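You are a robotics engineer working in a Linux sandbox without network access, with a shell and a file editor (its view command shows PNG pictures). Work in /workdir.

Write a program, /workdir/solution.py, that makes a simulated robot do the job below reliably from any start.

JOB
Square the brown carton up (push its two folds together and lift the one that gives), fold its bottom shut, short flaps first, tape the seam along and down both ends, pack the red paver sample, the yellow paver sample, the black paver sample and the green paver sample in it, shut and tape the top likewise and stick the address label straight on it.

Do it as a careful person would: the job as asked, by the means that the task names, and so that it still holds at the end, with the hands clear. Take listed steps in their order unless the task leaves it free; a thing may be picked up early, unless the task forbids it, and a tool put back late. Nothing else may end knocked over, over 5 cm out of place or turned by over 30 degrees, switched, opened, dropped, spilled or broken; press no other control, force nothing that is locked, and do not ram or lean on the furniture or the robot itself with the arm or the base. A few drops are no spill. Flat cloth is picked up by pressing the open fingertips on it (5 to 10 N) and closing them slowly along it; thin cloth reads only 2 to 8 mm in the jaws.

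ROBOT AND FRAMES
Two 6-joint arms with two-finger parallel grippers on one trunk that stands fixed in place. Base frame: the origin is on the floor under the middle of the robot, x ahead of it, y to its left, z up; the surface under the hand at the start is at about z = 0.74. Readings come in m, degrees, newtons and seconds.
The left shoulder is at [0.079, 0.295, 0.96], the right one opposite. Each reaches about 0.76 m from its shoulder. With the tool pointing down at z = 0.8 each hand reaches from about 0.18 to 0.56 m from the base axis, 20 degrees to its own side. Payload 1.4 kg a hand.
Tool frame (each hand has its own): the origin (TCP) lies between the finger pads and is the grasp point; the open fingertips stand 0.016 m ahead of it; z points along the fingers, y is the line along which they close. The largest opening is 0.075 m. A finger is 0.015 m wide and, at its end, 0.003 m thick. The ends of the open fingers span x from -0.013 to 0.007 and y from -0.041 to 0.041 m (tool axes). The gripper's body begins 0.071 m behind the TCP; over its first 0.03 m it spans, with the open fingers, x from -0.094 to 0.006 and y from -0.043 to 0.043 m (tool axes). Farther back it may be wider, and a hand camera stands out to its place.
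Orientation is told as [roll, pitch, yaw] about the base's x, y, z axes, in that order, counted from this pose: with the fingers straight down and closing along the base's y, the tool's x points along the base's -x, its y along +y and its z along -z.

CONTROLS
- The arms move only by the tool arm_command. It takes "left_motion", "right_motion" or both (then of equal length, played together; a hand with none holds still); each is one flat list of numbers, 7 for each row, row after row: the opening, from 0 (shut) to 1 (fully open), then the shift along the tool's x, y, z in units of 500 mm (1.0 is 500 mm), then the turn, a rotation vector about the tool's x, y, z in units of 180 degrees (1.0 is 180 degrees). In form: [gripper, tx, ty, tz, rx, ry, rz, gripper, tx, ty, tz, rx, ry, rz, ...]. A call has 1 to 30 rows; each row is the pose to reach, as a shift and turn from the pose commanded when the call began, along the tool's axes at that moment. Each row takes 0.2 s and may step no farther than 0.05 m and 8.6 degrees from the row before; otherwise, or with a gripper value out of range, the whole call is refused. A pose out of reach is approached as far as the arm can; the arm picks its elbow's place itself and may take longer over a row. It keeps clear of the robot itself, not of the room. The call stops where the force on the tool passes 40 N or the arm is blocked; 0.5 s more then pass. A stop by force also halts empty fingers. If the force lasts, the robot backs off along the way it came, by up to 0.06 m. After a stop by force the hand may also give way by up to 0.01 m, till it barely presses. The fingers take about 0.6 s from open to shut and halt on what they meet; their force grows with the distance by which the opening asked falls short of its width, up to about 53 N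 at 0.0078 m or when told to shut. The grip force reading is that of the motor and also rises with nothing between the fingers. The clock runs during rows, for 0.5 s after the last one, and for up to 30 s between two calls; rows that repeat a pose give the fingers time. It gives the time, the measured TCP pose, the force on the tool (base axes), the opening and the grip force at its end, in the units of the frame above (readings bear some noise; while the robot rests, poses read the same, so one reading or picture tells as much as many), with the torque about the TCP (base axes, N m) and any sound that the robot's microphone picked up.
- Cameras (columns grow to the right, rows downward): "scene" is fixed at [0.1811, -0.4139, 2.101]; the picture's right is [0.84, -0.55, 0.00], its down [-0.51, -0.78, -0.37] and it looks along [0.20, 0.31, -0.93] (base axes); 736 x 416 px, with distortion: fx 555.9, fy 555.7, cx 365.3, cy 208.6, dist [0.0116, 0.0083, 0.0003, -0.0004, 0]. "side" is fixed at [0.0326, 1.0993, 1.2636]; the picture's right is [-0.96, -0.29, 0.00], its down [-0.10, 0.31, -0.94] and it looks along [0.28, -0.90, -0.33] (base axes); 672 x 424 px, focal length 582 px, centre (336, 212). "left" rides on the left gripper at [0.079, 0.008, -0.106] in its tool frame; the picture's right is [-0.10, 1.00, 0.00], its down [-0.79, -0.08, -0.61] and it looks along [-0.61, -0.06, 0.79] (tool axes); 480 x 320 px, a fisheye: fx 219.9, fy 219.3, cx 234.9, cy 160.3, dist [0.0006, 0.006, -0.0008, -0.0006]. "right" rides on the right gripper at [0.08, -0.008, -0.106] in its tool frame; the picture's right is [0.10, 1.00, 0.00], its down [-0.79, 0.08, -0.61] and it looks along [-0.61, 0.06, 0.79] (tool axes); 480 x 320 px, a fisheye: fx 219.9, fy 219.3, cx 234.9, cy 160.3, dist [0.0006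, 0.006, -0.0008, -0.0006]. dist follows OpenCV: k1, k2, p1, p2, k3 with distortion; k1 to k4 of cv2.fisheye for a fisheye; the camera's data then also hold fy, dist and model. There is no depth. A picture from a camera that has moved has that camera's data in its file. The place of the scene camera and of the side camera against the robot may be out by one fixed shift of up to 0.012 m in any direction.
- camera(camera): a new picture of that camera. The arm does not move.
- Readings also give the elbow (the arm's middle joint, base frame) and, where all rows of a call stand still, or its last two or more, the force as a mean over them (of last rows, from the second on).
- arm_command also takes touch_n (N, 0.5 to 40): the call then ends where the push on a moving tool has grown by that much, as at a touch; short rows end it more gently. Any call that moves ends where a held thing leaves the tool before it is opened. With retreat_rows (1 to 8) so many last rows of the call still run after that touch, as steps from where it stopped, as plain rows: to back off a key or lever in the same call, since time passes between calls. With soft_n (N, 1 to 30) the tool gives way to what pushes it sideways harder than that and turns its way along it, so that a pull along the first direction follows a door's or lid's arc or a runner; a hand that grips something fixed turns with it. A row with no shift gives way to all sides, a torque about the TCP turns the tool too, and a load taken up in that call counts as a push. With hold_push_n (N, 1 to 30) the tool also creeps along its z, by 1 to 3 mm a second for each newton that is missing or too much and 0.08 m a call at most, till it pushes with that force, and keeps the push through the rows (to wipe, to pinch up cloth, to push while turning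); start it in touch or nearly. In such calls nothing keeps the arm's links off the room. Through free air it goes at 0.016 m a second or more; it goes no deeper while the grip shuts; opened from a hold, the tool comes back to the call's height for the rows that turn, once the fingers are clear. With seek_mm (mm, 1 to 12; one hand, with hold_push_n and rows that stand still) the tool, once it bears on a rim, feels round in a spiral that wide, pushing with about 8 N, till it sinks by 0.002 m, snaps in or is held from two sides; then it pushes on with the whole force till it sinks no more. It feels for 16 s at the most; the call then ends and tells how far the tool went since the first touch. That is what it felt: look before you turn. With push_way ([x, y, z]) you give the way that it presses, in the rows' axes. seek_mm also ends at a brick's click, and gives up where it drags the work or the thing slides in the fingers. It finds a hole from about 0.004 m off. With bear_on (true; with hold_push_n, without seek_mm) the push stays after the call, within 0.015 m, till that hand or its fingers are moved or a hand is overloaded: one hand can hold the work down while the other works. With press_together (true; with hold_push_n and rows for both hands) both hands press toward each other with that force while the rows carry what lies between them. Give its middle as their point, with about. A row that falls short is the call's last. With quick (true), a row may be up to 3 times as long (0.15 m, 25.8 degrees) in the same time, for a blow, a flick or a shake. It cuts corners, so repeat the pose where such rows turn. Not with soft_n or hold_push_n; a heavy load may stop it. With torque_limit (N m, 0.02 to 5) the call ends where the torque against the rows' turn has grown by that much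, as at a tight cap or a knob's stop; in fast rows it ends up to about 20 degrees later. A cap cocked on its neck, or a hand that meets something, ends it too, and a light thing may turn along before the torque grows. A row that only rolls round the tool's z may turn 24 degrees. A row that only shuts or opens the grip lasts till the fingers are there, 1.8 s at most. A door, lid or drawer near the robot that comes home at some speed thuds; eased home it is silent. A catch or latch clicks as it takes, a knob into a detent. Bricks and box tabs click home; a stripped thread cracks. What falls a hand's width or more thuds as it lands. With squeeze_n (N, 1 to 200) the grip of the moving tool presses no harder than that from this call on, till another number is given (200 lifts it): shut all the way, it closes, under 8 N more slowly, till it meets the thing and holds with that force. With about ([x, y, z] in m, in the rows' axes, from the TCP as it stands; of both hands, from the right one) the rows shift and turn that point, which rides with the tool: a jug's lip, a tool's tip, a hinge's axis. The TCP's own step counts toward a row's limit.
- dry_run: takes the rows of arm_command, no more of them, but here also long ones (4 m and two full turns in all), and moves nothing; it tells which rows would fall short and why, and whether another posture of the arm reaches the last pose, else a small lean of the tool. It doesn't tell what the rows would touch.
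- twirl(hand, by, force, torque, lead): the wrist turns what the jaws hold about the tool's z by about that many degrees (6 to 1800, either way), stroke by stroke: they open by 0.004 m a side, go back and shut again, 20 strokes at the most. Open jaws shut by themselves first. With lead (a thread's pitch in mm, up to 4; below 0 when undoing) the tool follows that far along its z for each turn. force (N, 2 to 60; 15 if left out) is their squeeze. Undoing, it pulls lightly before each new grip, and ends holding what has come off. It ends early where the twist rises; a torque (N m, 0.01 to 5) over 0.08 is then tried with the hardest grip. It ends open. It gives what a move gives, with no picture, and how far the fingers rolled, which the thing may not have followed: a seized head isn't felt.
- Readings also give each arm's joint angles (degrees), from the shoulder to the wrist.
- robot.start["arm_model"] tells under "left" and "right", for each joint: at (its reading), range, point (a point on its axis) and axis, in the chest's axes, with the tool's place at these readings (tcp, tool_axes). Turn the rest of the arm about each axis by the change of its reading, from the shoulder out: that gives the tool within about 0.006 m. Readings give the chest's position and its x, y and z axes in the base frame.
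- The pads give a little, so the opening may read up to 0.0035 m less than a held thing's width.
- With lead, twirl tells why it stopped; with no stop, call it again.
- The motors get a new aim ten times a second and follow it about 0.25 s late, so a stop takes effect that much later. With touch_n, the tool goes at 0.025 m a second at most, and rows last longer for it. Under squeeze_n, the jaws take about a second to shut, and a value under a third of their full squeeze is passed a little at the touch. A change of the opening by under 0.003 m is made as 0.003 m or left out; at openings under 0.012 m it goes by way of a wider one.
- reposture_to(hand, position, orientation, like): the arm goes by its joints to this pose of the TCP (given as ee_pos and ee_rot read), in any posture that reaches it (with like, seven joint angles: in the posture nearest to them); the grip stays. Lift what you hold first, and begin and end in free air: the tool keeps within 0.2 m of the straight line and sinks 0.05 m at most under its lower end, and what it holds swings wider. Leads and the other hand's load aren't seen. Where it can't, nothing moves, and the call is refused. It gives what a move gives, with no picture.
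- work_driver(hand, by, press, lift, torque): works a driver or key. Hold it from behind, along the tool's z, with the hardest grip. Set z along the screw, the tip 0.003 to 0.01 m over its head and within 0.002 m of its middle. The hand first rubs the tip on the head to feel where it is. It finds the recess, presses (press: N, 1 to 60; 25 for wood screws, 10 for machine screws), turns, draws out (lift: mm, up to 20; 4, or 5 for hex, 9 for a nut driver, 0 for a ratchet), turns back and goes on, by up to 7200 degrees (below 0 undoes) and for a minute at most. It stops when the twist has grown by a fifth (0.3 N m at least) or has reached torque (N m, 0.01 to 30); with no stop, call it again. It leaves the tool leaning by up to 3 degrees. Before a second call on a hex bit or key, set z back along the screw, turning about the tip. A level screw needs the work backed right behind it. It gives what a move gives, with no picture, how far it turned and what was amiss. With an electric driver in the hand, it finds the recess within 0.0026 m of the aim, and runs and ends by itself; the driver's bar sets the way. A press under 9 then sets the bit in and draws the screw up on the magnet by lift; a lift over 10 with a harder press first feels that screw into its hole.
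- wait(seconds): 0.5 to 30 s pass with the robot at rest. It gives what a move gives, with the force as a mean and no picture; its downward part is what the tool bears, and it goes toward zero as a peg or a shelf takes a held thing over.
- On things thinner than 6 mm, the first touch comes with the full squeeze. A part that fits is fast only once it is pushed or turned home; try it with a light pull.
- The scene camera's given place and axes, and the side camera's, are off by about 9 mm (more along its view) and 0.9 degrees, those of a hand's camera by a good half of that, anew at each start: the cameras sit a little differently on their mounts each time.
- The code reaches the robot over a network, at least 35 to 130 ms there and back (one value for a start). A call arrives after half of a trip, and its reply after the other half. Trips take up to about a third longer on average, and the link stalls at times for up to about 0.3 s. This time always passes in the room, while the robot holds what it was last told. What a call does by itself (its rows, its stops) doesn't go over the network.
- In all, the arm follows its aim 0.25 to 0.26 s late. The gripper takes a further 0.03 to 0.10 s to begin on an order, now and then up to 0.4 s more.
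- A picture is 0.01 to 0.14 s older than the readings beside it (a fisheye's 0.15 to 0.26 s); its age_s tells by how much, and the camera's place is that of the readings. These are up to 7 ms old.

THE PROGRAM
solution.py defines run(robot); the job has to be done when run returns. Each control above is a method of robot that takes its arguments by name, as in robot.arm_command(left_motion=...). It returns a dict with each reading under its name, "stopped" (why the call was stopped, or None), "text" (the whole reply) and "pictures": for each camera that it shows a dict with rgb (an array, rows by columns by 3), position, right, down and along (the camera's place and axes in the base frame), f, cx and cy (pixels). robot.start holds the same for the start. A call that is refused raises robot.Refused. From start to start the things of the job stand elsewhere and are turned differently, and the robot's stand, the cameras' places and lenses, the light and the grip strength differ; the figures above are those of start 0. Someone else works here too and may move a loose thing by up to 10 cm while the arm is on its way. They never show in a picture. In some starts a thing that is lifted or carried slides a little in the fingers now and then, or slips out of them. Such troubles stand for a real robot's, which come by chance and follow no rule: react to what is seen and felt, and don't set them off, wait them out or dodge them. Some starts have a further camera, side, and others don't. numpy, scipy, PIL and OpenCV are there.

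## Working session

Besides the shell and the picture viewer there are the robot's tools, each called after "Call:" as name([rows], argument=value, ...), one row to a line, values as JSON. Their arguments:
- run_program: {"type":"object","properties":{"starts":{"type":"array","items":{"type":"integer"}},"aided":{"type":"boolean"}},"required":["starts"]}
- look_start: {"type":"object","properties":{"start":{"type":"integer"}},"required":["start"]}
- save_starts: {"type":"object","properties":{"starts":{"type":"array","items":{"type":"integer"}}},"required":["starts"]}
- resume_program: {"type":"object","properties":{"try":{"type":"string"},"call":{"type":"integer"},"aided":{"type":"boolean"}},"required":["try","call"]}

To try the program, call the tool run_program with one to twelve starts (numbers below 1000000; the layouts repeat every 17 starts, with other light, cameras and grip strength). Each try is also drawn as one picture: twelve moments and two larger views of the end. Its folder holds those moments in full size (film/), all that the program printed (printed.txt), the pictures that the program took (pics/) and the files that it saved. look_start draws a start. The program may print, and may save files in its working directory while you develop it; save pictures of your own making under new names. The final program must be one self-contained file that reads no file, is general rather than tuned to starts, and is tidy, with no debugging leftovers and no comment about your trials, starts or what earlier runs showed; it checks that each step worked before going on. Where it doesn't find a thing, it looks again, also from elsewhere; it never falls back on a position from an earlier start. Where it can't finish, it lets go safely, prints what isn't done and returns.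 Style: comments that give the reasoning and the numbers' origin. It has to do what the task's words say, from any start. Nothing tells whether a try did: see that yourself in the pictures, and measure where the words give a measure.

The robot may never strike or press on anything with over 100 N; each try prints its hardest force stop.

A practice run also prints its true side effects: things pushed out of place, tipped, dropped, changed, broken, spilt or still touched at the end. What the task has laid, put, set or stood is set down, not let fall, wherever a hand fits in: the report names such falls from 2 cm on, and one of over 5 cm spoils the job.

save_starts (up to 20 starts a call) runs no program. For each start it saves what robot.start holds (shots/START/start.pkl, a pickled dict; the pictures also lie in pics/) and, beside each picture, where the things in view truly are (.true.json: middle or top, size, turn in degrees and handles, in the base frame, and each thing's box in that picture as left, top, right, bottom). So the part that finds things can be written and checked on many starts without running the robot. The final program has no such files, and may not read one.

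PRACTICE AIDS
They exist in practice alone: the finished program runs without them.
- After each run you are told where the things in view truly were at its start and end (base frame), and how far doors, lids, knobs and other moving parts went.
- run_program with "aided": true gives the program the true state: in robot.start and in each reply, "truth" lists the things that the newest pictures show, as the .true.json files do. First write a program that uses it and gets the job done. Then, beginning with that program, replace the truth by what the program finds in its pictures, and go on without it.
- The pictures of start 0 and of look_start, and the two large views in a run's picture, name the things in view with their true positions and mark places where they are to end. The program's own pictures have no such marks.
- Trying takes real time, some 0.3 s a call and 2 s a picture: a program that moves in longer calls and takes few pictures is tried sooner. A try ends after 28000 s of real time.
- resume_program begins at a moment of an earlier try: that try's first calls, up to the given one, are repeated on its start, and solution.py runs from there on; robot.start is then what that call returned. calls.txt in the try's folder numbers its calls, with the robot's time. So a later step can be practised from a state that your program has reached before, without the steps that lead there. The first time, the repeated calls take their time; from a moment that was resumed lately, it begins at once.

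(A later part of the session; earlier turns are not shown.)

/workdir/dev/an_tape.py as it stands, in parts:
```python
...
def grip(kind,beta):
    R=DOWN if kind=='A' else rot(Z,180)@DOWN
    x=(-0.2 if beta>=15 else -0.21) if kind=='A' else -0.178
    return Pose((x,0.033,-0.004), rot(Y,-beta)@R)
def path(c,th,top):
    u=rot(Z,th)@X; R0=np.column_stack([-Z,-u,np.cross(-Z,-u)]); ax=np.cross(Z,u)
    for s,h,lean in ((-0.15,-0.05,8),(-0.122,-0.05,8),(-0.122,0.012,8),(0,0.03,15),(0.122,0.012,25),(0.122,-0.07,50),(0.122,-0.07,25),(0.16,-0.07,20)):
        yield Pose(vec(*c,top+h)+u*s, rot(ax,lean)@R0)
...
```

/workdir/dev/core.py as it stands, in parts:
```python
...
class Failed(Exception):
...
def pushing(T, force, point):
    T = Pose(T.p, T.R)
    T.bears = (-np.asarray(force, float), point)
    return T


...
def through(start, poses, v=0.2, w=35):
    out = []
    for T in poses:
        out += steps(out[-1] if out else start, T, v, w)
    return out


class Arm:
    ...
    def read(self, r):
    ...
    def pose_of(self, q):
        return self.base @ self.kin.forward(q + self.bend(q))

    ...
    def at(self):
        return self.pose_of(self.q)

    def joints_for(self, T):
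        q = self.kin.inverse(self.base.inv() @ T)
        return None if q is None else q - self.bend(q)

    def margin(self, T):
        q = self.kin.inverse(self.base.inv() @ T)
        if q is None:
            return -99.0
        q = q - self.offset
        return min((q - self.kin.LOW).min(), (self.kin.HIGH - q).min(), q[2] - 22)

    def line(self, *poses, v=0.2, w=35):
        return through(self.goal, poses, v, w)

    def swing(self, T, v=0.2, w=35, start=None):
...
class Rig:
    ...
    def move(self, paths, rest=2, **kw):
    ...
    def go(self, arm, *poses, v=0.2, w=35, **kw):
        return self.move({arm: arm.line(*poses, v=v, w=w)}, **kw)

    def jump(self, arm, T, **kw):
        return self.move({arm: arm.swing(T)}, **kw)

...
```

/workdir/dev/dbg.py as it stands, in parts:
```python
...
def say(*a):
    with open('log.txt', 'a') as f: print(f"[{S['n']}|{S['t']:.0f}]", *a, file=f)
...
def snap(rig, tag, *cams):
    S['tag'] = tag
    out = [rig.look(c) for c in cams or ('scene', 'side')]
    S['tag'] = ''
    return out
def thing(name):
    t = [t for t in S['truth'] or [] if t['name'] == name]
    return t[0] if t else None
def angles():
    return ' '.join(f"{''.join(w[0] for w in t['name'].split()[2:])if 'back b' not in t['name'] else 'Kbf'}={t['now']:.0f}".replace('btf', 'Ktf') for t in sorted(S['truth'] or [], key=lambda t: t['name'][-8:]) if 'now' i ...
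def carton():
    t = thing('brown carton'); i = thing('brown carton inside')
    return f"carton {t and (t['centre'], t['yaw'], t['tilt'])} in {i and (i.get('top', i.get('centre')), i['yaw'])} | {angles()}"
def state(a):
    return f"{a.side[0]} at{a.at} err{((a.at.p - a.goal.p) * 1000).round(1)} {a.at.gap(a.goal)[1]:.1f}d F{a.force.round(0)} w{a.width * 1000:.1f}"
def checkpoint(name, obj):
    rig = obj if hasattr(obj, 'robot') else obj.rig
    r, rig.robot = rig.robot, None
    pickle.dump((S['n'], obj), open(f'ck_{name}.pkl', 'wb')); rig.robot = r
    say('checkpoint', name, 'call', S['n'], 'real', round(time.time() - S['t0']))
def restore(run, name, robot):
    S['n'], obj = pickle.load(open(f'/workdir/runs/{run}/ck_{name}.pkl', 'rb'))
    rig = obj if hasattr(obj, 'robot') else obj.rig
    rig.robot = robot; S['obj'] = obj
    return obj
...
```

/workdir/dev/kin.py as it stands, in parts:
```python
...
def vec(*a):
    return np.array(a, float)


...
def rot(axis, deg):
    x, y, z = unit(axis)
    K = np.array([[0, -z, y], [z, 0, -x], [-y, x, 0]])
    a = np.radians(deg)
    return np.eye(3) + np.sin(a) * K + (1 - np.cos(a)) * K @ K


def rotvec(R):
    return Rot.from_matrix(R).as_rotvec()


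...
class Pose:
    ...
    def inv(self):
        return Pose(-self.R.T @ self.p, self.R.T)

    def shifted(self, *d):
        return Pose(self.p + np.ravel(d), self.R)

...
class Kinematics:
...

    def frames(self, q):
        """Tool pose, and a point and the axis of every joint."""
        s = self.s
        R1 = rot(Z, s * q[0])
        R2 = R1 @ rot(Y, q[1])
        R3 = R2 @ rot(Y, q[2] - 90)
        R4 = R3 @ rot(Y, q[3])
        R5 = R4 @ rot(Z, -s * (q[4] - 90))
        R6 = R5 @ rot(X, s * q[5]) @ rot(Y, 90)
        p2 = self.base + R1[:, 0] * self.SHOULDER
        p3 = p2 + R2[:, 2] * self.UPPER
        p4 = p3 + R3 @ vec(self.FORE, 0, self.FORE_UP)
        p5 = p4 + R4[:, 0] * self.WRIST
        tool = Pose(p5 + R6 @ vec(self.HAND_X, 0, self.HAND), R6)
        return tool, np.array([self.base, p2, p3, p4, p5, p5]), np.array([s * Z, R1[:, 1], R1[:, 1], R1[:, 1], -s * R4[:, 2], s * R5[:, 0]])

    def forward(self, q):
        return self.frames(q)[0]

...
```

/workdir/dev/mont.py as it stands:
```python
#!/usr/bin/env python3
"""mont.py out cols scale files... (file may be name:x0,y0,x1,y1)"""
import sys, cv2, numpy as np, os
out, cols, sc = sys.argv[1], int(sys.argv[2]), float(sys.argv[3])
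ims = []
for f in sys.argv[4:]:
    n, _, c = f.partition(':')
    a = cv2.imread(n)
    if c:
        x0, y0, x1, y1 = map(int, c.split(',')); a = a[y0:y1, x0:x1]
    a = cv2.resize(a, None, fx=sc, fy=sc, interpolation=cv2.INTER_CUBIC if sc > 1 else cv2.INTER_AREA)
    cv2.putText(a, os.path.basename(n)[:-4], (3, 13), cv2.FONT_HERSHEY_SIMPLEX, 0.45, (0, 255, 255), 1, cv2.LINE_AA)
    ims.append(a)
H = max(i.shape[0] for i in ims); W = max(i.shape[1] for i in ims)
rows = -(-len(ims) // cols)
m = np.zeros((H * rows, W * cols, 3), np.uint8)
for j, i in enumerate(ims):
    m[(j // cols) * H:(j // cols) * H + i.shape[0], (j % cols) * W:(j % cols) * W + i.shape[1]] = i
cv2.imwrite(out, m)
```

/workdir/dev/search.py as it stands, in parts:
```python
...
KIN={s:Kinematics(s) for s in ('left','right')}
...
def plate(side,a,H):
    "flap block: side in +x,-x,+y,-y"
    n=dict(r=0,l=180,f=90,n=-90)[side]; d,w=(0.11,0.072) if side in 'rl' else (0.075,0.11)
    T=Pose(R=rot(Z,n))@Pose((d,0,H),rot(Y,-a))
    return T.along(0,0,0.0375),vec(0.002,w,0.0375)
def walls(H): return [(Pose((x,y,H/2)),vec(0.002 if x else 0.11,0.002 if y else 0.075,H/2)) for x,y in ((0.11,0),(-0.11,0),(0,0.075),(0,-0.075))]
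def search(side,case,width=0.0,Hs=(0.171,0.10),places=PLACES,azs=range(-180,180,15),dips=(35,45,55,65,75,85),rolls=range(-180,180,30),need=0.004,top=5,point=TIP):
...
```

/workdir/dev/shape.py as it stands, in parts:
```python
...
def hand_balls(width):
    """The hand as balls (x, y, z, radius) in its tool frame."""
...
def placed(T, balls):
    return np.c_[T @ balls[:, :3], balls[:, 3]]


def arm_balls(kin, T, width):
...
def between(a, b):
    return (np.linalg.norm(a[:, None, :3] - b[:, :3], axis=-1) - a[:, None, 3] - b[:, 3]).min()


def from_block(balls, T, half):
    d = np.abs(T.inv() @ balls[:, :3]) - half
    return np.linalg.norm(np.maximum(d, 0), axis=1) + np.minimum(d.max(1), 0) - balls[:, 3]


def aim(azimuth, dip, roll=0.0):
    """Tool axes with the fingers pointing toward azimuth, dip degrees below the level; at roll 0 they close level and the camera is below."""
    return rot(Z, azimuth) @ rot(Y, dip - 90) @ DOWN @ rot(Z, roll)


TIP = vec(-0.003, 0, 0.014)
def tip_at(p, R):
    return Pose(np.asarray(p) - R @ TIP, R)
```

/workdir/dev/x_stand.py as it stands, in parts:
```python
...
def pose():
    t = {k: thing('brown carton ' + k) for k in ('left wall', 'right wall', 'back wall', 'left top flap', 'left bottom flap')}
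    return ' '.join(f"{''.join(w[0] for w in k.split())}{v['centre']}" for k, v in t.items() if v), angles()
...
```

```bash
cd /workdir; cat > /tmp/chk.py <<'E'
import sys; sys.path.insert(0,'/workdir/dev')
from search import *
P=[Pose((0.41,-0.085,0.74),rot(Z,-60)),Pose((0.44,-0.12,0.74),rot(Z,-70))]
K=KIN['right']; H=0.171
for dip in (55,65,75):
  for psi in (15,30,45):
    for roll in (0,180):
      R=rot(X,psi)@aim(180,dip,roll); T=tip_at(vec(0.116,0,H-0.03),R); b=placed(T,hand_balls(0.06))
      print(dip,psi,roll,[int(K.margin(B@T.shifted(dx,0,0))) for B in P for dx in (0,0.03)],int(1000*min(from_block(b,*k).min() for k in [plate('n',0,H),plate('r',80,H)]+walls(H))),end=' | ')
    print()
E
python /tmp/chk.py
```

```text
55 15 0 [-3, -8, 1, -3] -8 | 55 15 180 [16, 10, 21, 15] 1 | 
55 30 0 [-6, -12, 0, -6] -4 | 55 30 180 [35, 28, 41, 34] 1 | 
55 45 0 [-8, -15, -1, -7] -7 | 55 45 180 [34, 33, 35, 34] 1 | 
65 15 0 [4, 0, 8, 4] -7 | 65 15 180 [26, 21, 29, 25] 0 | 
65 30 0 [2, -2, 7, 2] -9 | 65 30 180 [47, 41, 51, 46] 0 | 
65 45 0 [2, -3, 8, 2] -6 | 65 45 180 [42, 40, 44, 42] 0 | 
75 15 0 [10, 6, 15, 10] -5 | 75 15 180 [33, 30, 36, 32] 0 | 
75 30 0 [9, 4, 14, 9] -12 | 75 30 180 [56, 52, 52, 55] 0 | 
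75 45 0 [10, 5, 15, 10] -16 | 75 45 180 [51, 49, 51, 52] 0 | 
```

```bash
cd /workdir; cat > dev/xh.py <<'E'
"""experiment helpers"""
from shape import *
from dbg import *
def body():
    a, b = (thing('brown carton ' + k) for k in ('left wall', 'right wall'))
    if not (a and b): return None
    a, b = a['centre'], b['centre']; d = np.subtract(b, a); c = (np.add(a, b)) / 2
    return Pose((c[0], c[1], 0.74), rot(Z, np.degrees(np.arctan2(d[1], d[0]))))
def bs():
    b = body()
    return b and '(%.3f %.3f %.0f)' % (b.p[0], b.p[1], np.degrees(np.arctan2(b.R[1, 0], b.R[0, 0])))
def arc(B, H, n, a, R3, r=0.05, w=0.0, off=0.005, f=0.0):
    d = 0.11 if n % 180 == 0 else 0.075
    P = Pose(R=rot(Z, n)) @ Pose((d, 0, H), rot(Y, -a))
    return pushing(B @ tip_at(P @ vec(off, w, r), R3), B.R @ P.R @ vec(-f, 0, 0), TIP)
def rel(B, a):
    return f"{a.side[0]} tip{(B.inv() @ (a.at @ TIP) * 1000).round()} err{(B.R.T @ (a.at.p - a.goal.p) * 1000).round()} F{(B.R.T @ a.force).round()}"
E
cat > solution.py <<'E'
import sys
sys.path.insert(0, '/workdir/dev')
from xh import *
@guarded
def run(robot):
    rig = restore('029_start9', 'one', robot); L, R = rig.arms
    B = Pose((0.412, -0.083, 0.74), rot(Z, -60.5)); H = 0.171
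    A = lambda *a, **k: arc(B, H, *a, **k)
    def see(tag, cam='left'):
        snap(rig, tag, cam); say(tag, rel(B, L), rel(B, R), angles(), bs())
    RR = aim(125, 75, 35); RD = aim(120, 75, -15)
    rig.go(R, A(0, 90, RR, 0.05, -0.04, f=3), v=0.04); see('90')
    rig.go(R, A(0, 60, RR, 0.05, -0.04), A(0, 25, RR, 0.05, -0.04), v=0.05); see('rel90')
    rig.go(R, A(0, 30, RD, 0.04), *[A(0, a, RD, 0.037, f=4.5) for a in (60, 75, 90, 105, 120, 135)], v=0.05); see('135')
    rig.go(R, *[A(0, a, RD, 0.037) for a in (120, 100, 80, 60)], A(0, 50, RD, 0.04).shifted(0, 0, 0.04), v=0.06); see('rel135')
    RB = rot(X, 30) @ aim(180, 68, 180); R.opening = 0.8
    back = lambda off, f=0: pushing(B @ tip_at(vec(0.11 + off, 0, H - 0.025), RB), B.R @ vec(-f, 0, 0), TIP)
    rig.go(R, R.goal.shifted(B.R @ vec(0.05, 0, 0.02))); rig.jump(R, back(0.04).shifted(0, 0, 0.06)); rig.go(R, back(0.025), back(0.008), v=0.08)
    RL = aim(0, 48, 0); RE = aim(15, 70, 15)
    rig.grip(L, 0.3); rig.go(L, L.goal.shifted(0, 0, 0.05), v=0.1); L.opening = 0
    rig.go(L, A(180, 0, RL, 0.11, off=0.03), A(180, 0, RL, 0.055, off=0.02), v=0.15); see('l0', 'right')
    rig.move({L: L.line(A(180, 0, RL, 0.055, f=1.5), A(180, 10, RL, 0.055, f=4), A(180, 25, RL, 0.055, f=4.5), v=0.04), R: R.line(back(0.005, 4.5), v=0.04)}); see('l25', 'right')
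    rig.move({L: L.line(A(180, 45, RL, 0.05, f=4), A(180, 60, RL, 0.05, f=3.5), v=0.04), R: R.line(back(0.005, 1.5), v=0.04)}); see('l60', 'right')
    rig.move({L: L.line(A(180, 75, RE, 0.04, f=4), A(180, 90, RE, 0.04, f=4), v=0.04), R: R.line(back(0.02), v=0.04)}); see('l90', 'right')
    rig.go(L, *[A(180, a, RE, 0.037, f=4.5) for a in (105, 120, 135)], v=0.05); see('l135', 'right')
    rig.go(L, *[A(180, a, RE, 0.037) for a in (120, 100, 80, 60)], A(180, 50, RE, 0.04).shifted(0, 0, 0.06), v=0.06); see('lrel', 'right')
    rig.go(R, R.goal.shifted(0, 0, 0.08))
    checkpoint('shorts', rig)
E
```

```text
(no output)
```

Call:
resume_program(try="029_start9", call=139, aided=true)

```text
start 9: the program ran to its end; ended at 243 s after 26 calls; force stops 0; side effects: none; picture: runs/030_start9/film.png
truly, at the start (base frame, m): brown carton middle [0.41, -0.025, 0.742], turned -90.0 degrees; paver sample middle [0.312, 0.151, 0.757], turned -53.0 degrees; brown carton inside top [0.368, -0.025, 0.818], turned -90.0 degrees; paver sample middle [0.493, 0.338, 0.757], turned -121.0 degrees; paver sample middle [0.422, 0.204, 0.757], turned -15.0 degrees; paver sample middle [0.299, 0.344, 0.757], turned 126.0 degrees; address label middle [0.53, 0.22, 0.815], turned -90.0 degrees; brown carton left bottom flap middle [0.328, 0.01, 0.748], turned to 0.0 degrees (shut 90.0, open 0.0); brown carton front bottom flap middle [0.324, -0.025, 0.742], turned to 0.0 degrees (shut 90.0, open 0.0); brown carton back bottom flap middle [0.324, -0.175, 0.751], turned to 0.0 degrees (shut 90.0, open 0.0); brown carton left wall middle [0.41, 0.01, 0.748], turned to 2.0 degrees (shut 90.0, open 0.0); brown carton back wall middle [0.41, -0.175, 0.751],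 turned to 178.0 degrees (shut 90.0, open 0.0); brown carton left top flap middle [0.492, 0.01, 0.748], turned to 0.0 degrees (shut 90.0, open 0.0); brown carton front top flap middle [0.496, -0.025, 0.742], turned to 0.0 degrees (shut 90.0, open 0.0); label feeder middle [0.556, 0.22, 0.777], turned -90.0 degrees; brown carton back top flap middle [0.496, -0.175, 0.751], turned to 0.0 degrees (shut 90.0, open 0.0)
truly, at the end (base frame, m): brown carton middle [0.311, -0.086, 0.864], turned -57.0 degrees; paver sample middle [0.312, 0.151, 0.757], turned -53.0 degrees; brown carton inside top [0.375, -0.044, 0.906], turned -57.0 degrees; paver sample middle [0.493, 0.338, 0.757], turned -121.0 degrees; paver sample middle [0.422, 0.204, 0.757], turned -15.0 degrees; paver sample middle [0.299, 0.344, 0.757], turned 126.0 degrees; address label middle [0.53, 0.22, 0.815], turned -90.0 degrees; brown carton left bottom flap middle [0.333, 0.018, 0.926], turned to 62.7 degrees (shut 90.0, open 0.0); brown carton back bottom flap middle [0.447, -0.005, 0.95], turned to -7.2 degrees (shut 90.0, open 0.0); brown carton front bottom flap middle [0.31, -0.086, 0.95], turned to -1.4 degrees (shut 90.0, open 0.0); brown carton right bottom flap middle [0.421, -0.111, 0.926], turned to 62.5 degrees (shut 90.0, open 0.0); brown carton right wall middle [0.438, -0.14, 0.864], turned to 87.3 degrees (shut 90.0, open 0.0); brown carton left wall middle [0.316, 0.047, 0.864], turned to 87.3 degrees (shut 90.0, open 0.0); brown carton back wall middle [0.443, -0.007, 0.864], turned to 92.7 degrees (shut 90.0, open 0.0); brown carton right top flap middle [0.438, -0.14, 0.782], turned to -0.0 degrees (shut 90.0, open 0.0); brown carton left top flap middle [0.316, 0.047, 0.782],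 turned to 0.0 degrees (shut 90.0, open 0.0)
truly, parts that move: brown carton left bottom flap turns from 90 (shut) to 0 (open) degrees: 0 at the start, 0 to 119.1 on the way, 62.7 at the end; brown carton front bottom flap turns from 90 (shut) to 0 (open) degrees: 0 at the start, -4.3 to 0 on the way, -1.4 at the end; brown carton back bottom flap turns from 90 (shut) to 0 (open) degrees: 0 at the start, -7.2 to 0 on the way, -7.2 at the end; brown carton left wall turns from 90 (shut) to 0 (open) degrees: 2 at the start, 2 to 112.2 on the way, 87.3 at the end; brown carton back wall turns from 90 (shut) to 0 (open) degrees: 178 at the start, 67.8 to 178 on the way, 92.7 at the end; brown carton left top flap turns from 90 (shut) to 0 (open) degrees: 0 at the start, 0 to 0 on the way, 0 at the end; brown carton front top flap turns from 90 (shut) to 0 (open) degrees: 0 at the start, 0 to 1.6 on the way, 0.4 at the end; brown carton back top flap turns from 90 (shut) to 0 (open) degrees: 0 at the start, 0 to 0.4 on the way, 0.4 at the end
```

```bash
cd /workdir; d=$(ls -d runs/*|tail -1); cat $d/log.txt; python dev/mont.py v/a.png 5 0.6 $d/p*.png
```

```text
[141|205] 90 l tip[-41. -73. 218.] err[-1. -2.  2.] F[-2. -1. -0.] r tip[ 68. -32. 176.] err[ 8.  8. -0.] F[0. 1. 2.] bw=91 lw=89 rw=89 rbf=84 fbf=-0 lbf=0 Kbf=-5 rtf=-0 ftf=1 (0.409 -0.084 -61)
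[143|207] rel90 l tip[-41. -73. 218.] err[-1. -2.  2.] F[-2. -1.  0.] r tip[ 91. -42. 220.] err[-2. -2.  1.] F[-2.  0.  1.] bw=88 lw=92 rw=92 fbf=-0 rbf=43 lbf=0 Kbf=-5 ftf=1 rtf=-0 (0.407 -0.081 -61)
[145|211] 135 l tip[-41. -73. 218.] err[-1. -2.  2.] F[-0. -1.  0.] r tip[ 85.  -1. 155.] err[ 5. -1.  6.] F[-3.  1.  6.] bw=93 lw=87 rw=87 rbf=120 fbf=-0 lbf=0 Kbf=-5 rtf=-0 ftf=1 (0.410 -0.086 -61)
[147|215] rel135 l tip[-41. -73. 218.] err[-1. -2.  2.] F[ 0. -0.  0.] r tip[ 83.  -3. 243.] err[ 0. -3.  3.] F[-1. -2. -1.] bw=93 lw=87 rw=87 fbf=-0 rbf=63 lbf=0 Kbf=-5 ftf=0 ltf=0 (0.410 -0.086 -61)
[154|229] l0 l tip[-132.    1.  222.] err[-2.  1. -4.] F[-1.  0. -1.] r tip[124.   0. 140.] err[ 6.  0. -6.] F[ 4.  2. -1.] bw=91 lw=89 rw=89 lbf=0 rbf=63 fbf=-0 Kbf=-5 ftf=0 Ktf=0 (0.409 -0.082 -60)
[156|231] l25 l tip[-94.   1. 219.] err[-3.  1. -4.] F[-5. -1.  1.] r tip[111.  -0. 142.] err[-4. -0. -4.] F[ 4.  1. -2.] bw=96 lw=84 rw=84 lbf=32 rbf=63 Kbf=-7 fbf=-1 ftf=0 ltf=0 (0.399 -0.076 -56)
[158|234] l60 l tip[-76.   2. 202.] err[-7.  1.  2.] F[-6. -1.  5.] r tip[114.  -0. 141.] err[-1. -0. -5.] F[ 3.  2. -2.] bw=96 lw=84 rw=84 lbf=55 rbf=63 Kbf=-7 fbf=-4 ltf=0 ftf=0 (0.400 -0.077 -56)
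[160|236] l90 l tip[-56.   4. 190.] err[13.  3. 13.] F[-2. -0.  4.] r tip[131.  -2. 148.] err[ 1. -2.  2.] F[ 0. -0.  2.] bw=93 lw=87 rw=87 lbf=68 rbf=63 Kbf=-7 fbf=-2 ltf=0 ftf=0 (0.406 -0.091 -57)
[162|238] l135 l tip[-96.  -0. 141.] err[-15.  -0.  -7.] F[ 1. -0.  2.] r tip[131.  -1. 148.] err[ 1. -1.  2.] F[1. 1. 1.] bw=93 lw=87 rw=87 lbf=119 rbf=62 Kbf=-7 fbf=-1 ltf=0 rtf=-0 Ktf=0 (0.376 -0.046 -57)
[164|242] lrel l tip[-84.   1. 263.] err[-2.  1.  3.] F[-1.  0.  1.] r tip[131.  -1. 148.] err[ 1. -1.  2.] F[1. 1. 1.] bw=93 lw=87 rw=87 lbf=63 rbf=62 Kbf=-7 fbf=-1 rtf=-0 ftf=0 Ktf=0 (0.377 -0.047 -57)
[165|243] checkpoint shorts call 165 real 167
[165|243] end real 167
```

View /workdir/v/a.png

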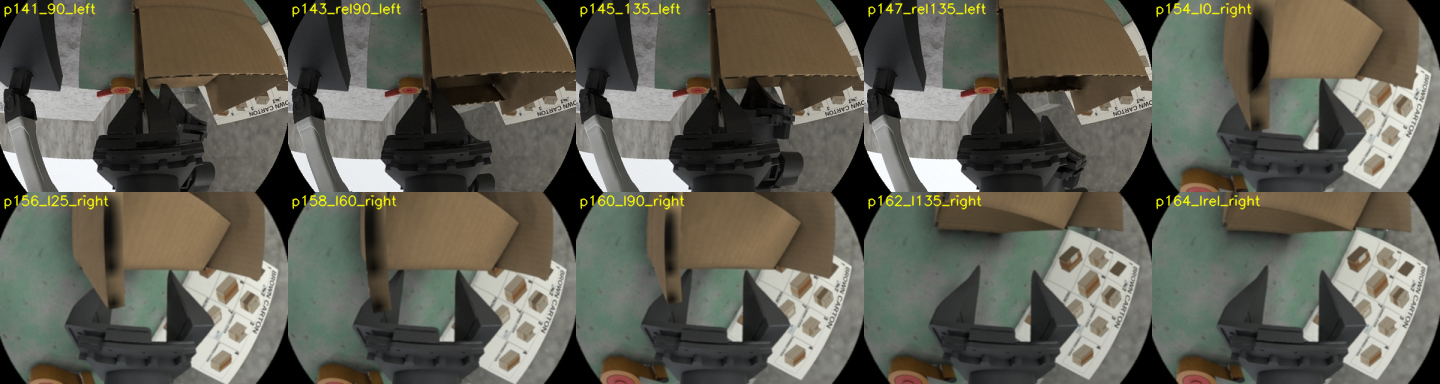

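```bash
cd /workdir
cat > /tmp/chk.py <<'E'
import sys; sys.path.insert(0,'/workdir/dev')
from search import *
P=[Pose((0.41,-0.085,0.74),rot(Z,-60)),Pose((0.44,-0.12,0.74),rot(Z,-70)),Pose((0.377,-0.047,0.74),rot(Z,-57))]
K=KIN['right']; H=0.171
for dip in (35,45,55):
  for psi in (-15,0,15,30):
      R=rot(Y,-psi)@aim(90,dip,0); T=tip_at(vec(0.02,-0.081,H-0.025),R); b=placed(T,hand_balls(0.06))
      print(dip,psi,[int(K.margin(B@T.shifted(0,-dx,0))) for B in P for dx in (0,0.03)],int(1000*min(from_block(b,*k).min() for k in [plate('n',0,H),plate('r',63,H)]+walls(H))),end=' | ')
  print()
def arc(side,a,H,r=0.05,w=0.0):
    T,_=plate(side,a,H); return T@vec(0.004,w,r-0.0375)
print(search('left',lambda H:[(arc('f',a,H,r=0.055,w=0.0),[plate('n',0,H),plate('f',max(a,5),H),plate('l',63,H)]+walls(H)) for a in (0,45,90)],places=P,Hs=(0.171,),azs=range(-90,60,15),dips=(25,35,45,55,65),rolls=range(-180,180,30),need=0.0,top=8))
E
python /tmp/chk.py
```

```text
35 -15 [18, 13, 18, 13, 16, 11] 1 | 35 0 [18, 13, 19, 14, 17, 12] 1 | 35 15 [17, 12, 20, 15, 17, 13] 1 | 35 30 [17, 12, 21, 16, 18, 14] 1 | 
45 -15 [29, 24, 29, 24, 26, 21] -2 | 45 0 [28, 23, 30, 25, 27, 22] 1 | 45 15 [28, 23, 31, 26, 28, 23] -2 | 45 30 [28, 23, 32, 27, 29, 25] -2 | 
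55 -15 [40, 34, 40, 34, 37, 32] -4 | 55 0 [39, 34, 41, 35, 38, 33] 1 | 55 15 [39, 33, 42, 37, 39, 34] -4 | 55 30 [39, 34, 44, 39, 41, 36] -15 | 
[(0.64, 45, 55, -60, 20, 8), (0.46, 30, 45, 30, 37, 6), (0.44, 0, 55, 60, 16, 5), (0.3, 30, 45, 0, 34, 4), (0.3, 0, 45, 0, 20, 4), (0.25, 15, 55, 60, 20, 3), (0.25, 15, 45, 0, 31, 3), (0.23, 30, 55, 60, 13, 3)]
```

```bash
cd /workdir; cat > solution.py <<'E'
import sys
sys.path.insert(0, '/workdir/dev')
from xh import *
@guarded
def run(robot):
    rig = restore('030_start9', 'shorts', robot); L, R = rig.arms
    B = Pose((0.378, -0.045, 0.74), rot(Z, -57)); H = 0.171
    A = lambda *a, **k: arc(B, H, *a, **k)
    def see(tag, cam='right'):
        snap(rig, tag, cam); say(tag, rel(B, L), rel(B, R), angles(), bs())
    RB = aim(90, 45, 0); R.opening = 0.8
    back = lambda off, f=0: pushing(B @ tip_at(vec(0.02, -0.075 - off, H - 0.025), RB), B.R @ vec(0, f, 0), TIP)
    RL = aim(30, 45, 30)
    rig.go(R, R.goal.shifted(B.R @ vec(0.03, -0.12, 0.0))); rig.jump(R, back(0.04)); rig.go(R, back(0.008), v=0.08)
    rig.go(L, L.goal.shifted(0, 0, 0.03), A(90, 0, RL, 0.11, 0.02, off=0.03), A(90, 0, RL, 0.06, 0.02, off=0.02), v=0.15); see('f0')
    for a, f, g in ((10, 5, 5), (25, 6, 6), (45, 5.5, 4), (70, 5, 2), (92, 6, 0)):
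        rig.move({L: L.line(A(90, a, RL, 0.06, 0.02, f=f), v=0.04), R: R.line(back(0.005, g), v=0.04)}); see('f%d' % a)
    snap(rig, 'down', 'left', 'scene')
    checkpoint('far', rig)
E
```

```text
(no output)
```

Call:
resume_program(try="030_start9", call=165, aided=true)

```text
start 9: the program ran to its end; ended at 263 s after 17 calls; force stops 0; side effects: sample carton right is still touched; sample carton back bottom is still touched; picture: runs/031_start9/film.png
truly, at the start (base frame, m): brown carton middle [0.41, -0.025, 0.742], turned -90.0 degrees; paver sample middle [0.312, 0.151, 0.757], turned -53.0 degrees; brown carton inside top [0.368, -0.025, 0.818], turned -90.0 degrees; paver sample middle [0.493, 0.338, 0.757], turned -121.0 degrees; paver sample middle [0.422, 0.204, 0.757], turned -15.0 degrees; paver sample middle [0.299, 0.344, 0.757], turned 126.0 degrees; address label middle [0.53, 0.22, 0.815], turned -90.0 degrees; brown carton left bottom flap middle [0.328, 0.01, 0.748], turned to 0.0 degrees (shut 90.0, open 0.0); brown carton front bottom flap middle [0.324, -0.025, 0.742], turned to 0.0 degrees (shut 90.0, open 0.0); brown carton back bottom flap middle [0.324, -0.175, 0.751], turned to 0.0 degrees (shut 90.0, open 0.0); brown carton left wall middle [0.41, 0.01, 0.748], turned to 2.0 degrees (shut 90.0, open 0.0); brown carton back wall middle [0.41, -0.175, 0.751], turned to 178.0 degrees (shut 90.0, open 0.0); brown carton left top flap middle [0.492, 0.01, 0.748], turned to 0.0 degrees (shut 90.0, open 0.0); brown carton front top flap middle [0.496, -0.025, 0.742], turned to 0.0 degrees (shut 90.0, open 0.0); label feeder middle [0.556, 0.22, 0.777], turned -90.0 degrees; brown carton back top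 flap middle [0.496, -0.175, 0.751], turned to 0.0 degrees (shut 90.0, open 0.0)
truly, at the end (base frame, m): brown carton middle [0.246, 0.032, 0.867], turned -84.0 degrees; paver sample middle [0.308, 0.177, 0.757], turned -80.0 degrees; brown carton inside top [0.322, 0.038, 0.91], turned -84.0 degrees; paver sample middle [0.493, 0.338, 0.757], turned -121.0 degrees; paver sample middle [0.422, 0.204, 0.757], turned -15.0 degrees; paver sample middle [0.299, 0.344, 0.757], turned 126.0 degrees; address label middle [0.53, 0.22, 0.815], turned -90.0 degrees; brown carton back bottom flap middle [0.399, 0.037, 0.954], turned to -0.1 degrees (shut 90.0, open 0.0); brown carton right wall middle [0.334, -0.075, 0.864], turned to 87.1 degrees (shut 90.0, open 0.0); brown carton right bottom flap middle [0.332, -0.044, 0.927], turned to 62.4 degrees (shut 90.0, open 0.0); brown carton right top flap middle [0.333, -0.073, 0.781], turned to -0.0 degrees (shut 90.0, open 0.0); brown carton back wall middle [0.399, 0.04, 0.867], turned to 92.9 degrees (shut 90.0, open 0.0); brown carton left bottom flap middle [0.313, 0.111, 0.932], turned to 62.5 degrees (shut 90.0, open 0.0); brown carton front bottom flap middle [0.245, 0.029, 0.954], turned to -1.4 degrees (shut 90.0, open 0.0); brown carton front top flap middle [0.248, 0.035, 0.781], turned to 3.4 degrees (shut 90.0, open 0.0); brown carton left wall middle [0.311, 0.147, 0.871], turned to 87.1 degrees (shut 90.0, open 0.0)
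truly, parts that move: brown carton left bottom flap turns from 90 (shut) to 0 (open) degrees: 0 at the start, 0 to 119.1 on the way, 62.5 at the end; brown carton front bottom flap turns from 90 (shut) to 0 (open) degrees: 0 at the start, -4.3 to 0 on the way, -1.4 at the end; brown carton back bottom flap turns from 90 (shut) to 0 (open) degrees: 0 at the start, -7.3 to 2.5 on the way, -0.1 at the end; brown carton left wall turns from 90 (shut) to 0 (open) degrees: 2 at the start, 2 to 91.5 on the way, 87.1 at the end; brown carton back wall turns from 90 (shut) to 0 (open) degrees: 178 at the start, 88.5 to 178 on the way, 92.9 at the end; brown carton left top flap turns from 90 (shut) to 0 (open) degrees: 0 at the start, 0 to 0 on the way, 0 at the end; brown carton front top flap turns from 90 (shut) to 0 (open) degrees: 0 at the start, 0 to 4.7 on the way, 3.4 at the end; brown carton back top flap turns from 90 (shut) to 0 (open) degrees: 0 at the start, 0 to 0.4 on the way, 0.1 at the end
```

```bash
cd /workdir; d=$(ls -d runs/*|tail -1); cat $d/log.txt; python dev/mont.py v/a.png 4 0.6 $d/p*.png
```

```text
[170|254] f0 l tip[-18.  98. 231.] err[2. 3. 0.] F[4. 1. 1.] r tip[ 22. -87. 143.] err[ 2. -4. -3.] F[ 0. -3. -1.] bw=94 rw=86 Kbf=-7 rbf=62 lbf=63 fbf=-1 rtf=-0 ftf=0 Ktf=0 None
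[172|256] f10 l tip[-18.  76. 237.] err[2. 6. 6.] F[3. 6. 3.] r tip[ 23. -80. 146.] err[ 3. -0. -0.] F[ 2. -5. -1.] bw=93 lw=87 rw=87 Kbf=-1 rbf=62 lbf=63 fbf=-2 rtf=-0 ftf=2 (0.325 0.039 -83)
[174|257] f25 l tip[-21.  70. 237.] err[-1. 15.  9.] F[-0.  9.  4.] r tip[ 23. -80. 146.] err[ 3. -0. -0.] F[ 1. -8. -2.] bw=92 lw=88 rw=88 Kbf=2 rbf=62 lbf=63 fbf=-1 rtf=-0 ftf=3 (0.323 0.039 -84)
[176|259] f45 l tip[-21.  69. 238.] err[-1. 31. 20.] F[-2. 10.  7.] r tip[ 23. -81. 145.] err[ 3. -1. -1.] F[ 2. -6. -1.] bw=92 lw=88 rw=88 Kbf=2 rbf=62 lbf=63 fbf=-1 rtf=-0 ftf=4 (0.322 0.039 -84)
[178|261] f70 l tip[-19.  68. 239.] err[ 1. 46. 42.] F[-4.  9. 13.] r tip[ 24. -83. 145.] err[ 4. -3. -1.] F[-0. -5.  0.] bw=92 lw=88 rw=88 Kbf=2 rbf=62 lbf=63 fbf=-1 rtf=-0 ftf=5 (0.322 0.037 -84)
[180|263] f92 l tip[-13.  70. 242.] err[ 7. 52. 65.] F[-7.  6. 18.] r tip[ 26. -84. 144.] err[ 6. -4. -2.] F[ 1. -3.  1.] bw=93 lw=87 rw=87 Kbf=-0 rbf=62 lbf=62 fbf=-1 rtf=-0 ftf=3 (0.323 0.036 -84)
[182|263] checkpoint far call 182 real 145
[182|263] end real 145
```

View /workdir/v/a.png

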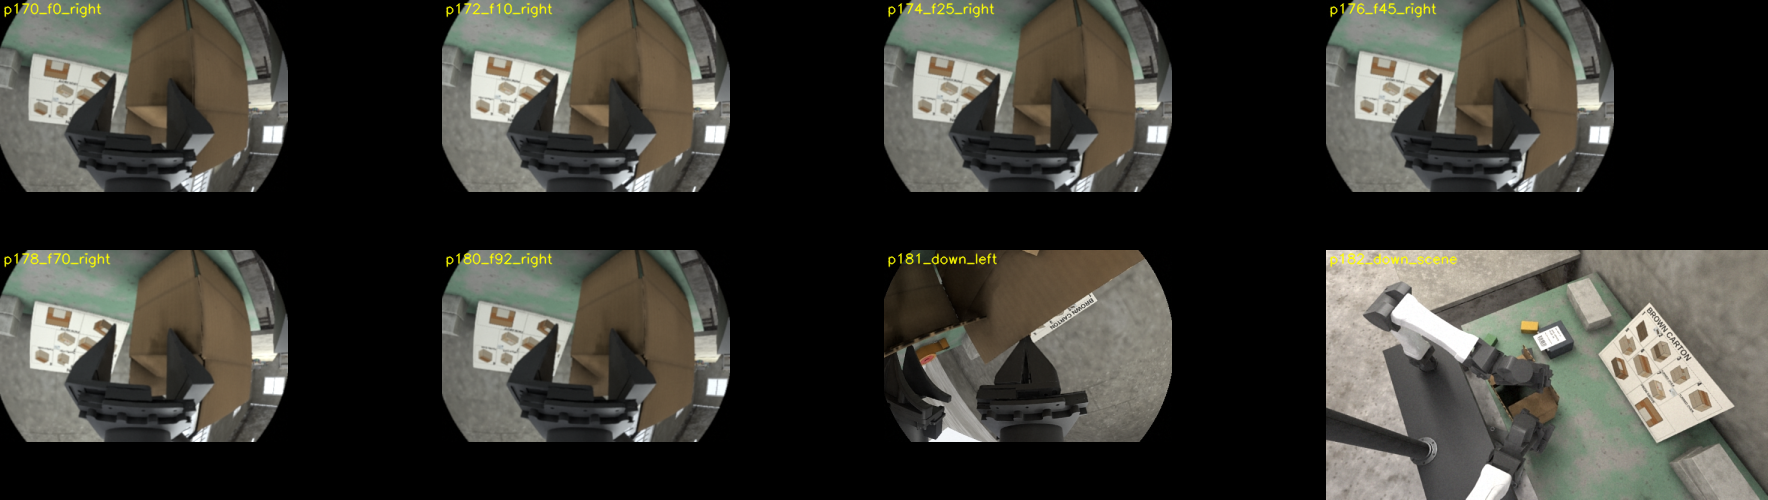

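```bash
cd /workdir
ls runs/031_start9/film; cat > /tmp/chk.py <<'E'
import sys; sys.path.insert(0,'/workdir/dev')
from search import *
from xh import arc
import pickle
n,rig=pickle.load(open('/workdir/runs/030_start9/ck_shorts.pkl','rb')); L,R=rig.arms
B=Pose((0.378,-0.045,0.74),rot(Z,-57)); H=0.171
blk=[(B@Pose((0,0,0.123)),vec(0.11,0.075,0.123))]
def cl(a,path): return [int(1000*from_block(arm_balls(a.kin,T,0.06),*blk[0]).min()) for T in path]
p=R.line(R.goal.shifted(B.R@vec(0.03,-0.12,0))); print(cl(R,p)); R.goal=p[-1]
print(cl(R,R.swing(B@tip_at(vec(0.02,-0.115,H-0.025),aim(90,45,0)))))
E
python /tmp/chk.py
```

```text
00_203s.png
01_215s.png
02_215s.png
03_227s.png
04_227s.png
05_242s.png
06_242s.png
07_256s.png
08_256s.png
09_263s.png
10_263s.png
11_263s.png
[72, 81, 91, 100]
[80, 60, 42, 26, 12, 7, 6, 5, 6, 9, 14, 15, 16, 20, 27, 36]
```

```bash
cd /workdir; python - <<'E'
import re
s=open('dev/kin.py').read()
old=s[s.index('    def frames(self, q):'):s.index('    def forward(self, q):')]
new='''    def chain(self, q):
        """For any number of postures: the tool's place and axes, and a point and the axis of every joint."""
        s, q = self.s, np.moveaxis(np.asarray(q, float), -1, 0)
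        R1 = spin(2, s * q[0])
        R2 = R1 @ spin(1, q[1])
        R3 = R2 @ spin(1, q[2] - 90)
        R4 = R3 @ spin(1, q[3])
        R5 = R4 @ spin(2, -s * (q[4] - 90))
        R6 = R5 @ spin(0, s * q[5]) @ spin(1, 90.0)
        p2 = self.base + R1[..., 0] * self.SHOULDER
        p3 = p2 + R2[..., 2] * self.UPPER
        p4 = p3 + R3 @ vec(self.FORE, 0, self.FORE_UP)
        p5 = p4 + R4[..., 0] * self.WRIST
        points = np.stack([self.base + 0 * p2, p2, p3, p4, p5, p5], -2)
        axes = np.stack([s * R1[..., 2], R1[..., 1], R1[..., 1], R1[..., 1], -s * R4[..., 2], s * R5[..., 0]], -2)
        return p5 + R6 @ vec(self.HAND_X, 0, self.HAND), R6, points, axes

    def frames(self, q):
        p, R, points, axes = self.chain(q)
        return Pose(p, R), points, axes

'''
s=s.replace(old,new)
s=s.replace('def rotvec(R):','''def spin(i, deg):
    """Turns about the i-th axis, for any number of angles."""
    a, j, k = np.radians(deg), (i + 1) % 3, (i + 2) % 3
    R = np.zeros(np.shape(a) + (3, 3))
    R[..., i, i], R[..., j, j], R[..., k, k], R[..., k, j], R[..., j, k] = 1, np.cos(a), np.cos(a), np.sin(a), -np.sin(a)
    return R


def rotvec(R):''')
open('dev/kin.py','w').write(s)
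E
cat > dev/plan.py <<'E'
from shape import *

PLATFORM = (Pose((0.02, 0, 0.70)), vec(0.15, 0.6, 0.20))


def body_balls(arm, Q):
    """Centres (postures x balls x 3) and radii of the hand, its load and the two long links."""
    p, R, P, _ = arm.kin.chain(np.atleast_2d(Q) + arm.offset)
    hand = np.r_[hand_balls(arm.opening * 0.075), getattr(arm, 'carried', np.zeros((0, 4)))]
    t = np.linspace(0.15, 1, 6)[:, None]
    links = [P[:, [i]] + t * (P[:, [i + 1]] - P[:, [i]]) for i in (1, 2)]
    centres = np.concatenate([p[:, None] + hand[:, :3] @ R.transpose(0, 2, 1), *links], 1)
    return arm.base @ centres, np.r_[hand[:, 3], [0.042] * 12]


def clearance(arm, Q, blocks, other=None):
    C, r = body_balls(arm, Q)
    gap = C[..., 2] - TABLE
    for T, half in blocks:
        d = np.abs((C - T.p) @ T.R) - half
        gap = np.minimum(gap, np.linalg.norm(np.maximum(d, 0), axis=-1) + np.minimum(d.max(-1), 0))
    if other:
        D, s = body_balls(other, other.q)
        d2 = (C * C).sum(-1)[..., None] + (D[0] * D[0]).sum(-1) - 2 * C @ D[0].T
        gap = np.minimum(gap, (np.sqrt(np.maximum(d2, 0)) - s).min(-1) - 0.02)
    return (gap - r).min(-1)


def route(arm, T, blocks, other=None, room=0.028):
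    """Joint-space corners of a way to T that keeps `room` from everything, less only near its two ends."""
    q0, q1 = arm.joints_for(arm.goal), arm.joints_for(T)
    if q1 is None:
        raise Failed('the %s hand cannot reach %s' % (arm.side, T))
    c0, c1 = clearance(arm, [q0, q1], blocks, other)
    reach = vec(0.4, 0.45, 0.35, 0.25, 0.2, 0.1) * np.pi / 180      # metres that a degree moves the hand
    far = lambda a, b: np.linalg.norm((a - b) * reach, axis=-1)

    def free(a, b):
        Q = np.linspace(a, b, int(far(a, b) / 0.012) + 2)
        need = np.minimum(room, np.minimum(c0 + 0.15 * far(Q, q0), c1 + 0.15 * far(Q, q1)) - 0.003)
        return (clearance(arm, Q, blocks, other) >= need).all()

    if free(q0, q1):
        return [q1]
    rng = np.random.default_rng(0)
    n = 1200
    V = q0 + np.clip(rng.uniform(-0.3, 1.3, (n, 1)), 0, 1) * (q1 - q0) + rng.normal(0, 1, (n, 6)) * rng.choice([6, 12, 25], (n, 1))
    V = V[((V > np.maximum(arm.kin.LOW, [-999, -999, 22, -999, -999, -999]) + 6) & (V < arm.kin.HIGH - 6)).all(1)]
    V = V[clearance(arm, V, blocks, other) > room]
    V = V[np.argsort(far(V, q0) + far(V, q1))][:250]
    outs, ins = [], []
    for v in V:
        a, b = free(q0, v), free(v, q1)
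        if a and b:
            return [v, q1]
        outs += [v] * int(a)
        ins += [v] * int(b)
    pairs = sorted(((a, b) for a in outs for b in ins), key=lambda p: far(q0, p[0]) + far(*p) + far(p[1], q1))
    for a, b in pairs[:300]:
        if free(a, b):
            return [a, b, q1]
    raise Failed('the %s hand finds no free way to %s' % (arm.side, T))


def way(rig, arm, T, blocks):
    other = rig.left if arm is rig.right else rig.right
    path = []
    for q in route(arm, T, blocks + [PLATFORM], other):
        path += arm.swing(arm.pose_of(q), start=path[-1] if path else None)
    return path[:-1] + [T]


def travel(rig, arm, T, blocks, *then, v=0.1):
    return rig.move({arm: way(rig, arm, T, blocks) + through(T, then, v)})
E
cat > /tmp/chk.py <<'E'
import sys; sys.path.insert(0,'/workdir/dev')
from plan import *
from xh import arc
import pickle,time
n,rig=pickle.load(open('/workdir/runs/030_start9/ck_shorts.pkl','rb')); L,R=rig.arms
B=Pose((0.378,-0.045,0.74),rot(Z,-57)); H=0.171
blk=[(B@Pose((0,0,0.123)),vec(0.11,0.075,0.123))]
t=time.time(); p=way(rig,R,B@tip_at(vec(0.02,-0.115,H-0.025),aim(90,45,0)),blk); print(time.time()-t,len(p),(1000*clearance(R,[R.joints_for(T) for T in p],blk)).round())
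from search import plate,walls
for B in (B,Pose((0.42,-0.11,0.74),rot(Z,-60)),Pose((0.45,-0.12,0.74),rot(Z,-68))):
 for H in (0.171,0.10):
  for dip in (35,45):
    def fork(b,z=-0.007):
        return B@(Pose((0,0.072,H+z),rot(X,b))@tip_at(vec(-0.074,0.006,0),aim(0,dip,0)))
    Rr=arc(B,H,0,100,aim(120,70,-15),0.045,-0.01)
    Rn=[arc(B,H,-90,a,aim(110,50,30),0.055,0.05) for a in (0,45,90)]
    print(H,dip,[int(L.margin(T)) for T in (fork(0,0.11),fork(0),fork(20),fork(45))],[int(R.margin(T)) for T in [Rr]+Rn],
      [int(1000*between(arm_balls(L.kin,fork(b),0.012),arm_balls(R.kin,T,0))) for b,T in ((0,Rr),(40,Rr),(40,Rn[0]),(40,Rn[1]),(40,Rn[2]))],
      [int(1000*from_block(placed(B.inv()@fork(b),hand_balls(0.012)),*plate('n',0,H)).min()) for b in (30,40,50)])
E
python /tmp/chk.py
```

```text
0.6183030605316162 20 [ 47.  32.  36.  55.  76.  96. 115.  98.  84.  70.  53.  39.  31.  30.  30.  30.  30.  31.  33.  35.]
0.171 35 [62, 43, 35, 27] [38, 51, 56, 54] [102, 87, 149, 137, 133] [50, 34, 23]
0.171 45 [48, 54, 45, 35] [38, 51, 56, 54] [85, 67, 131, 118, 114] [48, 31, 19]
0.1 35 [49, 36, 29, 23] [54, 38, 44, 44] [102, 87, 149, 137, 133] [50, 34, 23]
0.1 45 [61, 46, 38, 30] [54, 38, 44, 44] [85, 67, 131, 118, 114] [48, 31, 19]
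0.171 35 [63, 62, 54, 45] [36, 48, 53, 58] [102, 87, 149, 137, 133] [50, 34, 23]
0.171 45 [45, 68, 64, 54] [36, 48, 53, 58] [85, 67, 131, 118, 114] [48, 31, 19]
0.1 35 [64, 56, 48, 40] [51, 43, 49, 49] [102, 87, 149, 137, 133] [50, 34, 23]
0.1 45 [61, 66, 58, 49] [51, 43, 49, 49] [85, 67, 131, 118, 114] [48, 31, 19]
0.171 35 [52, 55, 67, 54] [36, 52, 56, 60] [102, 87, 149, 137, 133] [50, 34, 23]
0.171 45 [32, 59, 75, 61] [36, 52, 56, 60] [85, 67, 131, 118, 114] [48, 31, 19]
0.1 35 [55, 55, 62, 44] [51, 44, 50, 51] [102, 87, 149, 137, 133] [50, 34, 23]
0.1 45 [51, 61, 70, 57] [51, 44, 50, 51] [85, 67, 131, 118, 114] [48, 31, 19]
```

```bash
cd /workdir; sed -i 's/^from shape import \*/from plan import */' dev/xh.py; cat > solution.py <<'E'
import sys
sys.path.insert(0, '/workdir/dev')
from xh import *
@guarded
def run(robot):
    rig = restore('030_start9', 'shorts', robot); L, R = rig.arms
    B = Pose((0.379, -0.046, 0.74), rot(Z, -57)); H = 0.171
    A = lambda *a, **k: arc(B, H, *a, **k)
    blk = [(B @ Pose((0, 0, 0.123)), vec(0.112, 0.08, 0.125))]
    def see(tag, cam='left'):
        snap(rig, tag, cam); say(tag, rel(B, L), rel(B, R), angles(), bs())
    def fork(b, z=-0.007, y=0.003, f=0):
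        return pushing(B @ (Pose((0, 0.072, H - 0.007), rot(X, b)) @ tip_at(vec(-0.074, y + 0.003, z + 0.007), aim(0, 38, 0))), vec(0, 0, -f), TIP)
    L.opening = 0.6; R.opening = 0
    travel(rig, L, fork(0, 0.11, 0), blk, fork(0, 0.055, 0)); rig.grip(L, 0); say(state(L))
    RD = aim(120, 70, -15)
    travel(rig, R, A(0, 40, RD, 0.045, -0.01).shifted(0, 0, 0.07), blk, A(0, 50, RD, 0.045, -0.01))
    rig.grip(L, 0.17)
    rig.move({L: L.line(fork(0, 0.02, f=1), fork(0, f=4), v=0.05), R: R.line(A(0, 75, RD, 0.045, -0.01, f=1), A(0, 98, RD, 0.045, -0.01, f=3), v=0.05)}); see('held')
    rig.go(L, fork(20, f=5), w=15); see('t20')
    rig.go(L, fork(45, f=5), w=15); see('t45')
    RN = aim(110, 50, 30)
    rig.go(R, A(0, 80, RD, 0.045, -0.01), A(0, 80, RD, 0.045, -0.01).shifted(0, 0, 0.1), A(-90, 0, RN, 0.11, 0.05, off=0.03), A(-90, 0, RN, 0.055, 0.05, off=0.02), v=0.12); see('n0')
    rig.go(R, *[A(-90, a, RN, 0.055, 0.05, f=f) for a, f in ((0, 2), (12, 6), (25, 6), (45, 5))], v=0.04); see('n45')
    rig.go(R, *[A(-90, a, RN, 0.055, 0.05, f=f) for a, f in ((60, 5), (75, 5), (90, 6), (90, 12))], v=0.04); see('n90')
    checkpoint('near', rig)
    rig.go(L, fork(22, f=2), fork(22, 0.11), v=0.1); see('out')
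    L.opening = 0.7; RS = aim(0, 50, 0)
    def straddle(a, r=0.05, off=0.004, f=0):
        return pushing(A(90, a, RS, r, 0.06, off).shifted(B.R @ vec(0, -0.028, 0)), B.R @ rot(X, a) @ vec(0, -f, 0), TIP)
    rig.go(L, straddle(20, 0.11, 0.025), straddle(20, off=0.02), v=0.1)
    rig.go(L, *[straddle(a, f=f) for a, f in ((25, 1), (45, 5), (60, 5), (75, 5), (90, 6))], straddle(90, f=14), v=0.04); see('shut')
    rig.go(R, R.goal.shifted(0, 0, 0.08), v=0.1); see('alone'); snap(rig, 'alone', 'right', 'side', 'scene')
    checkpoint('shut', rig)
E
```

```text
(no output)
```

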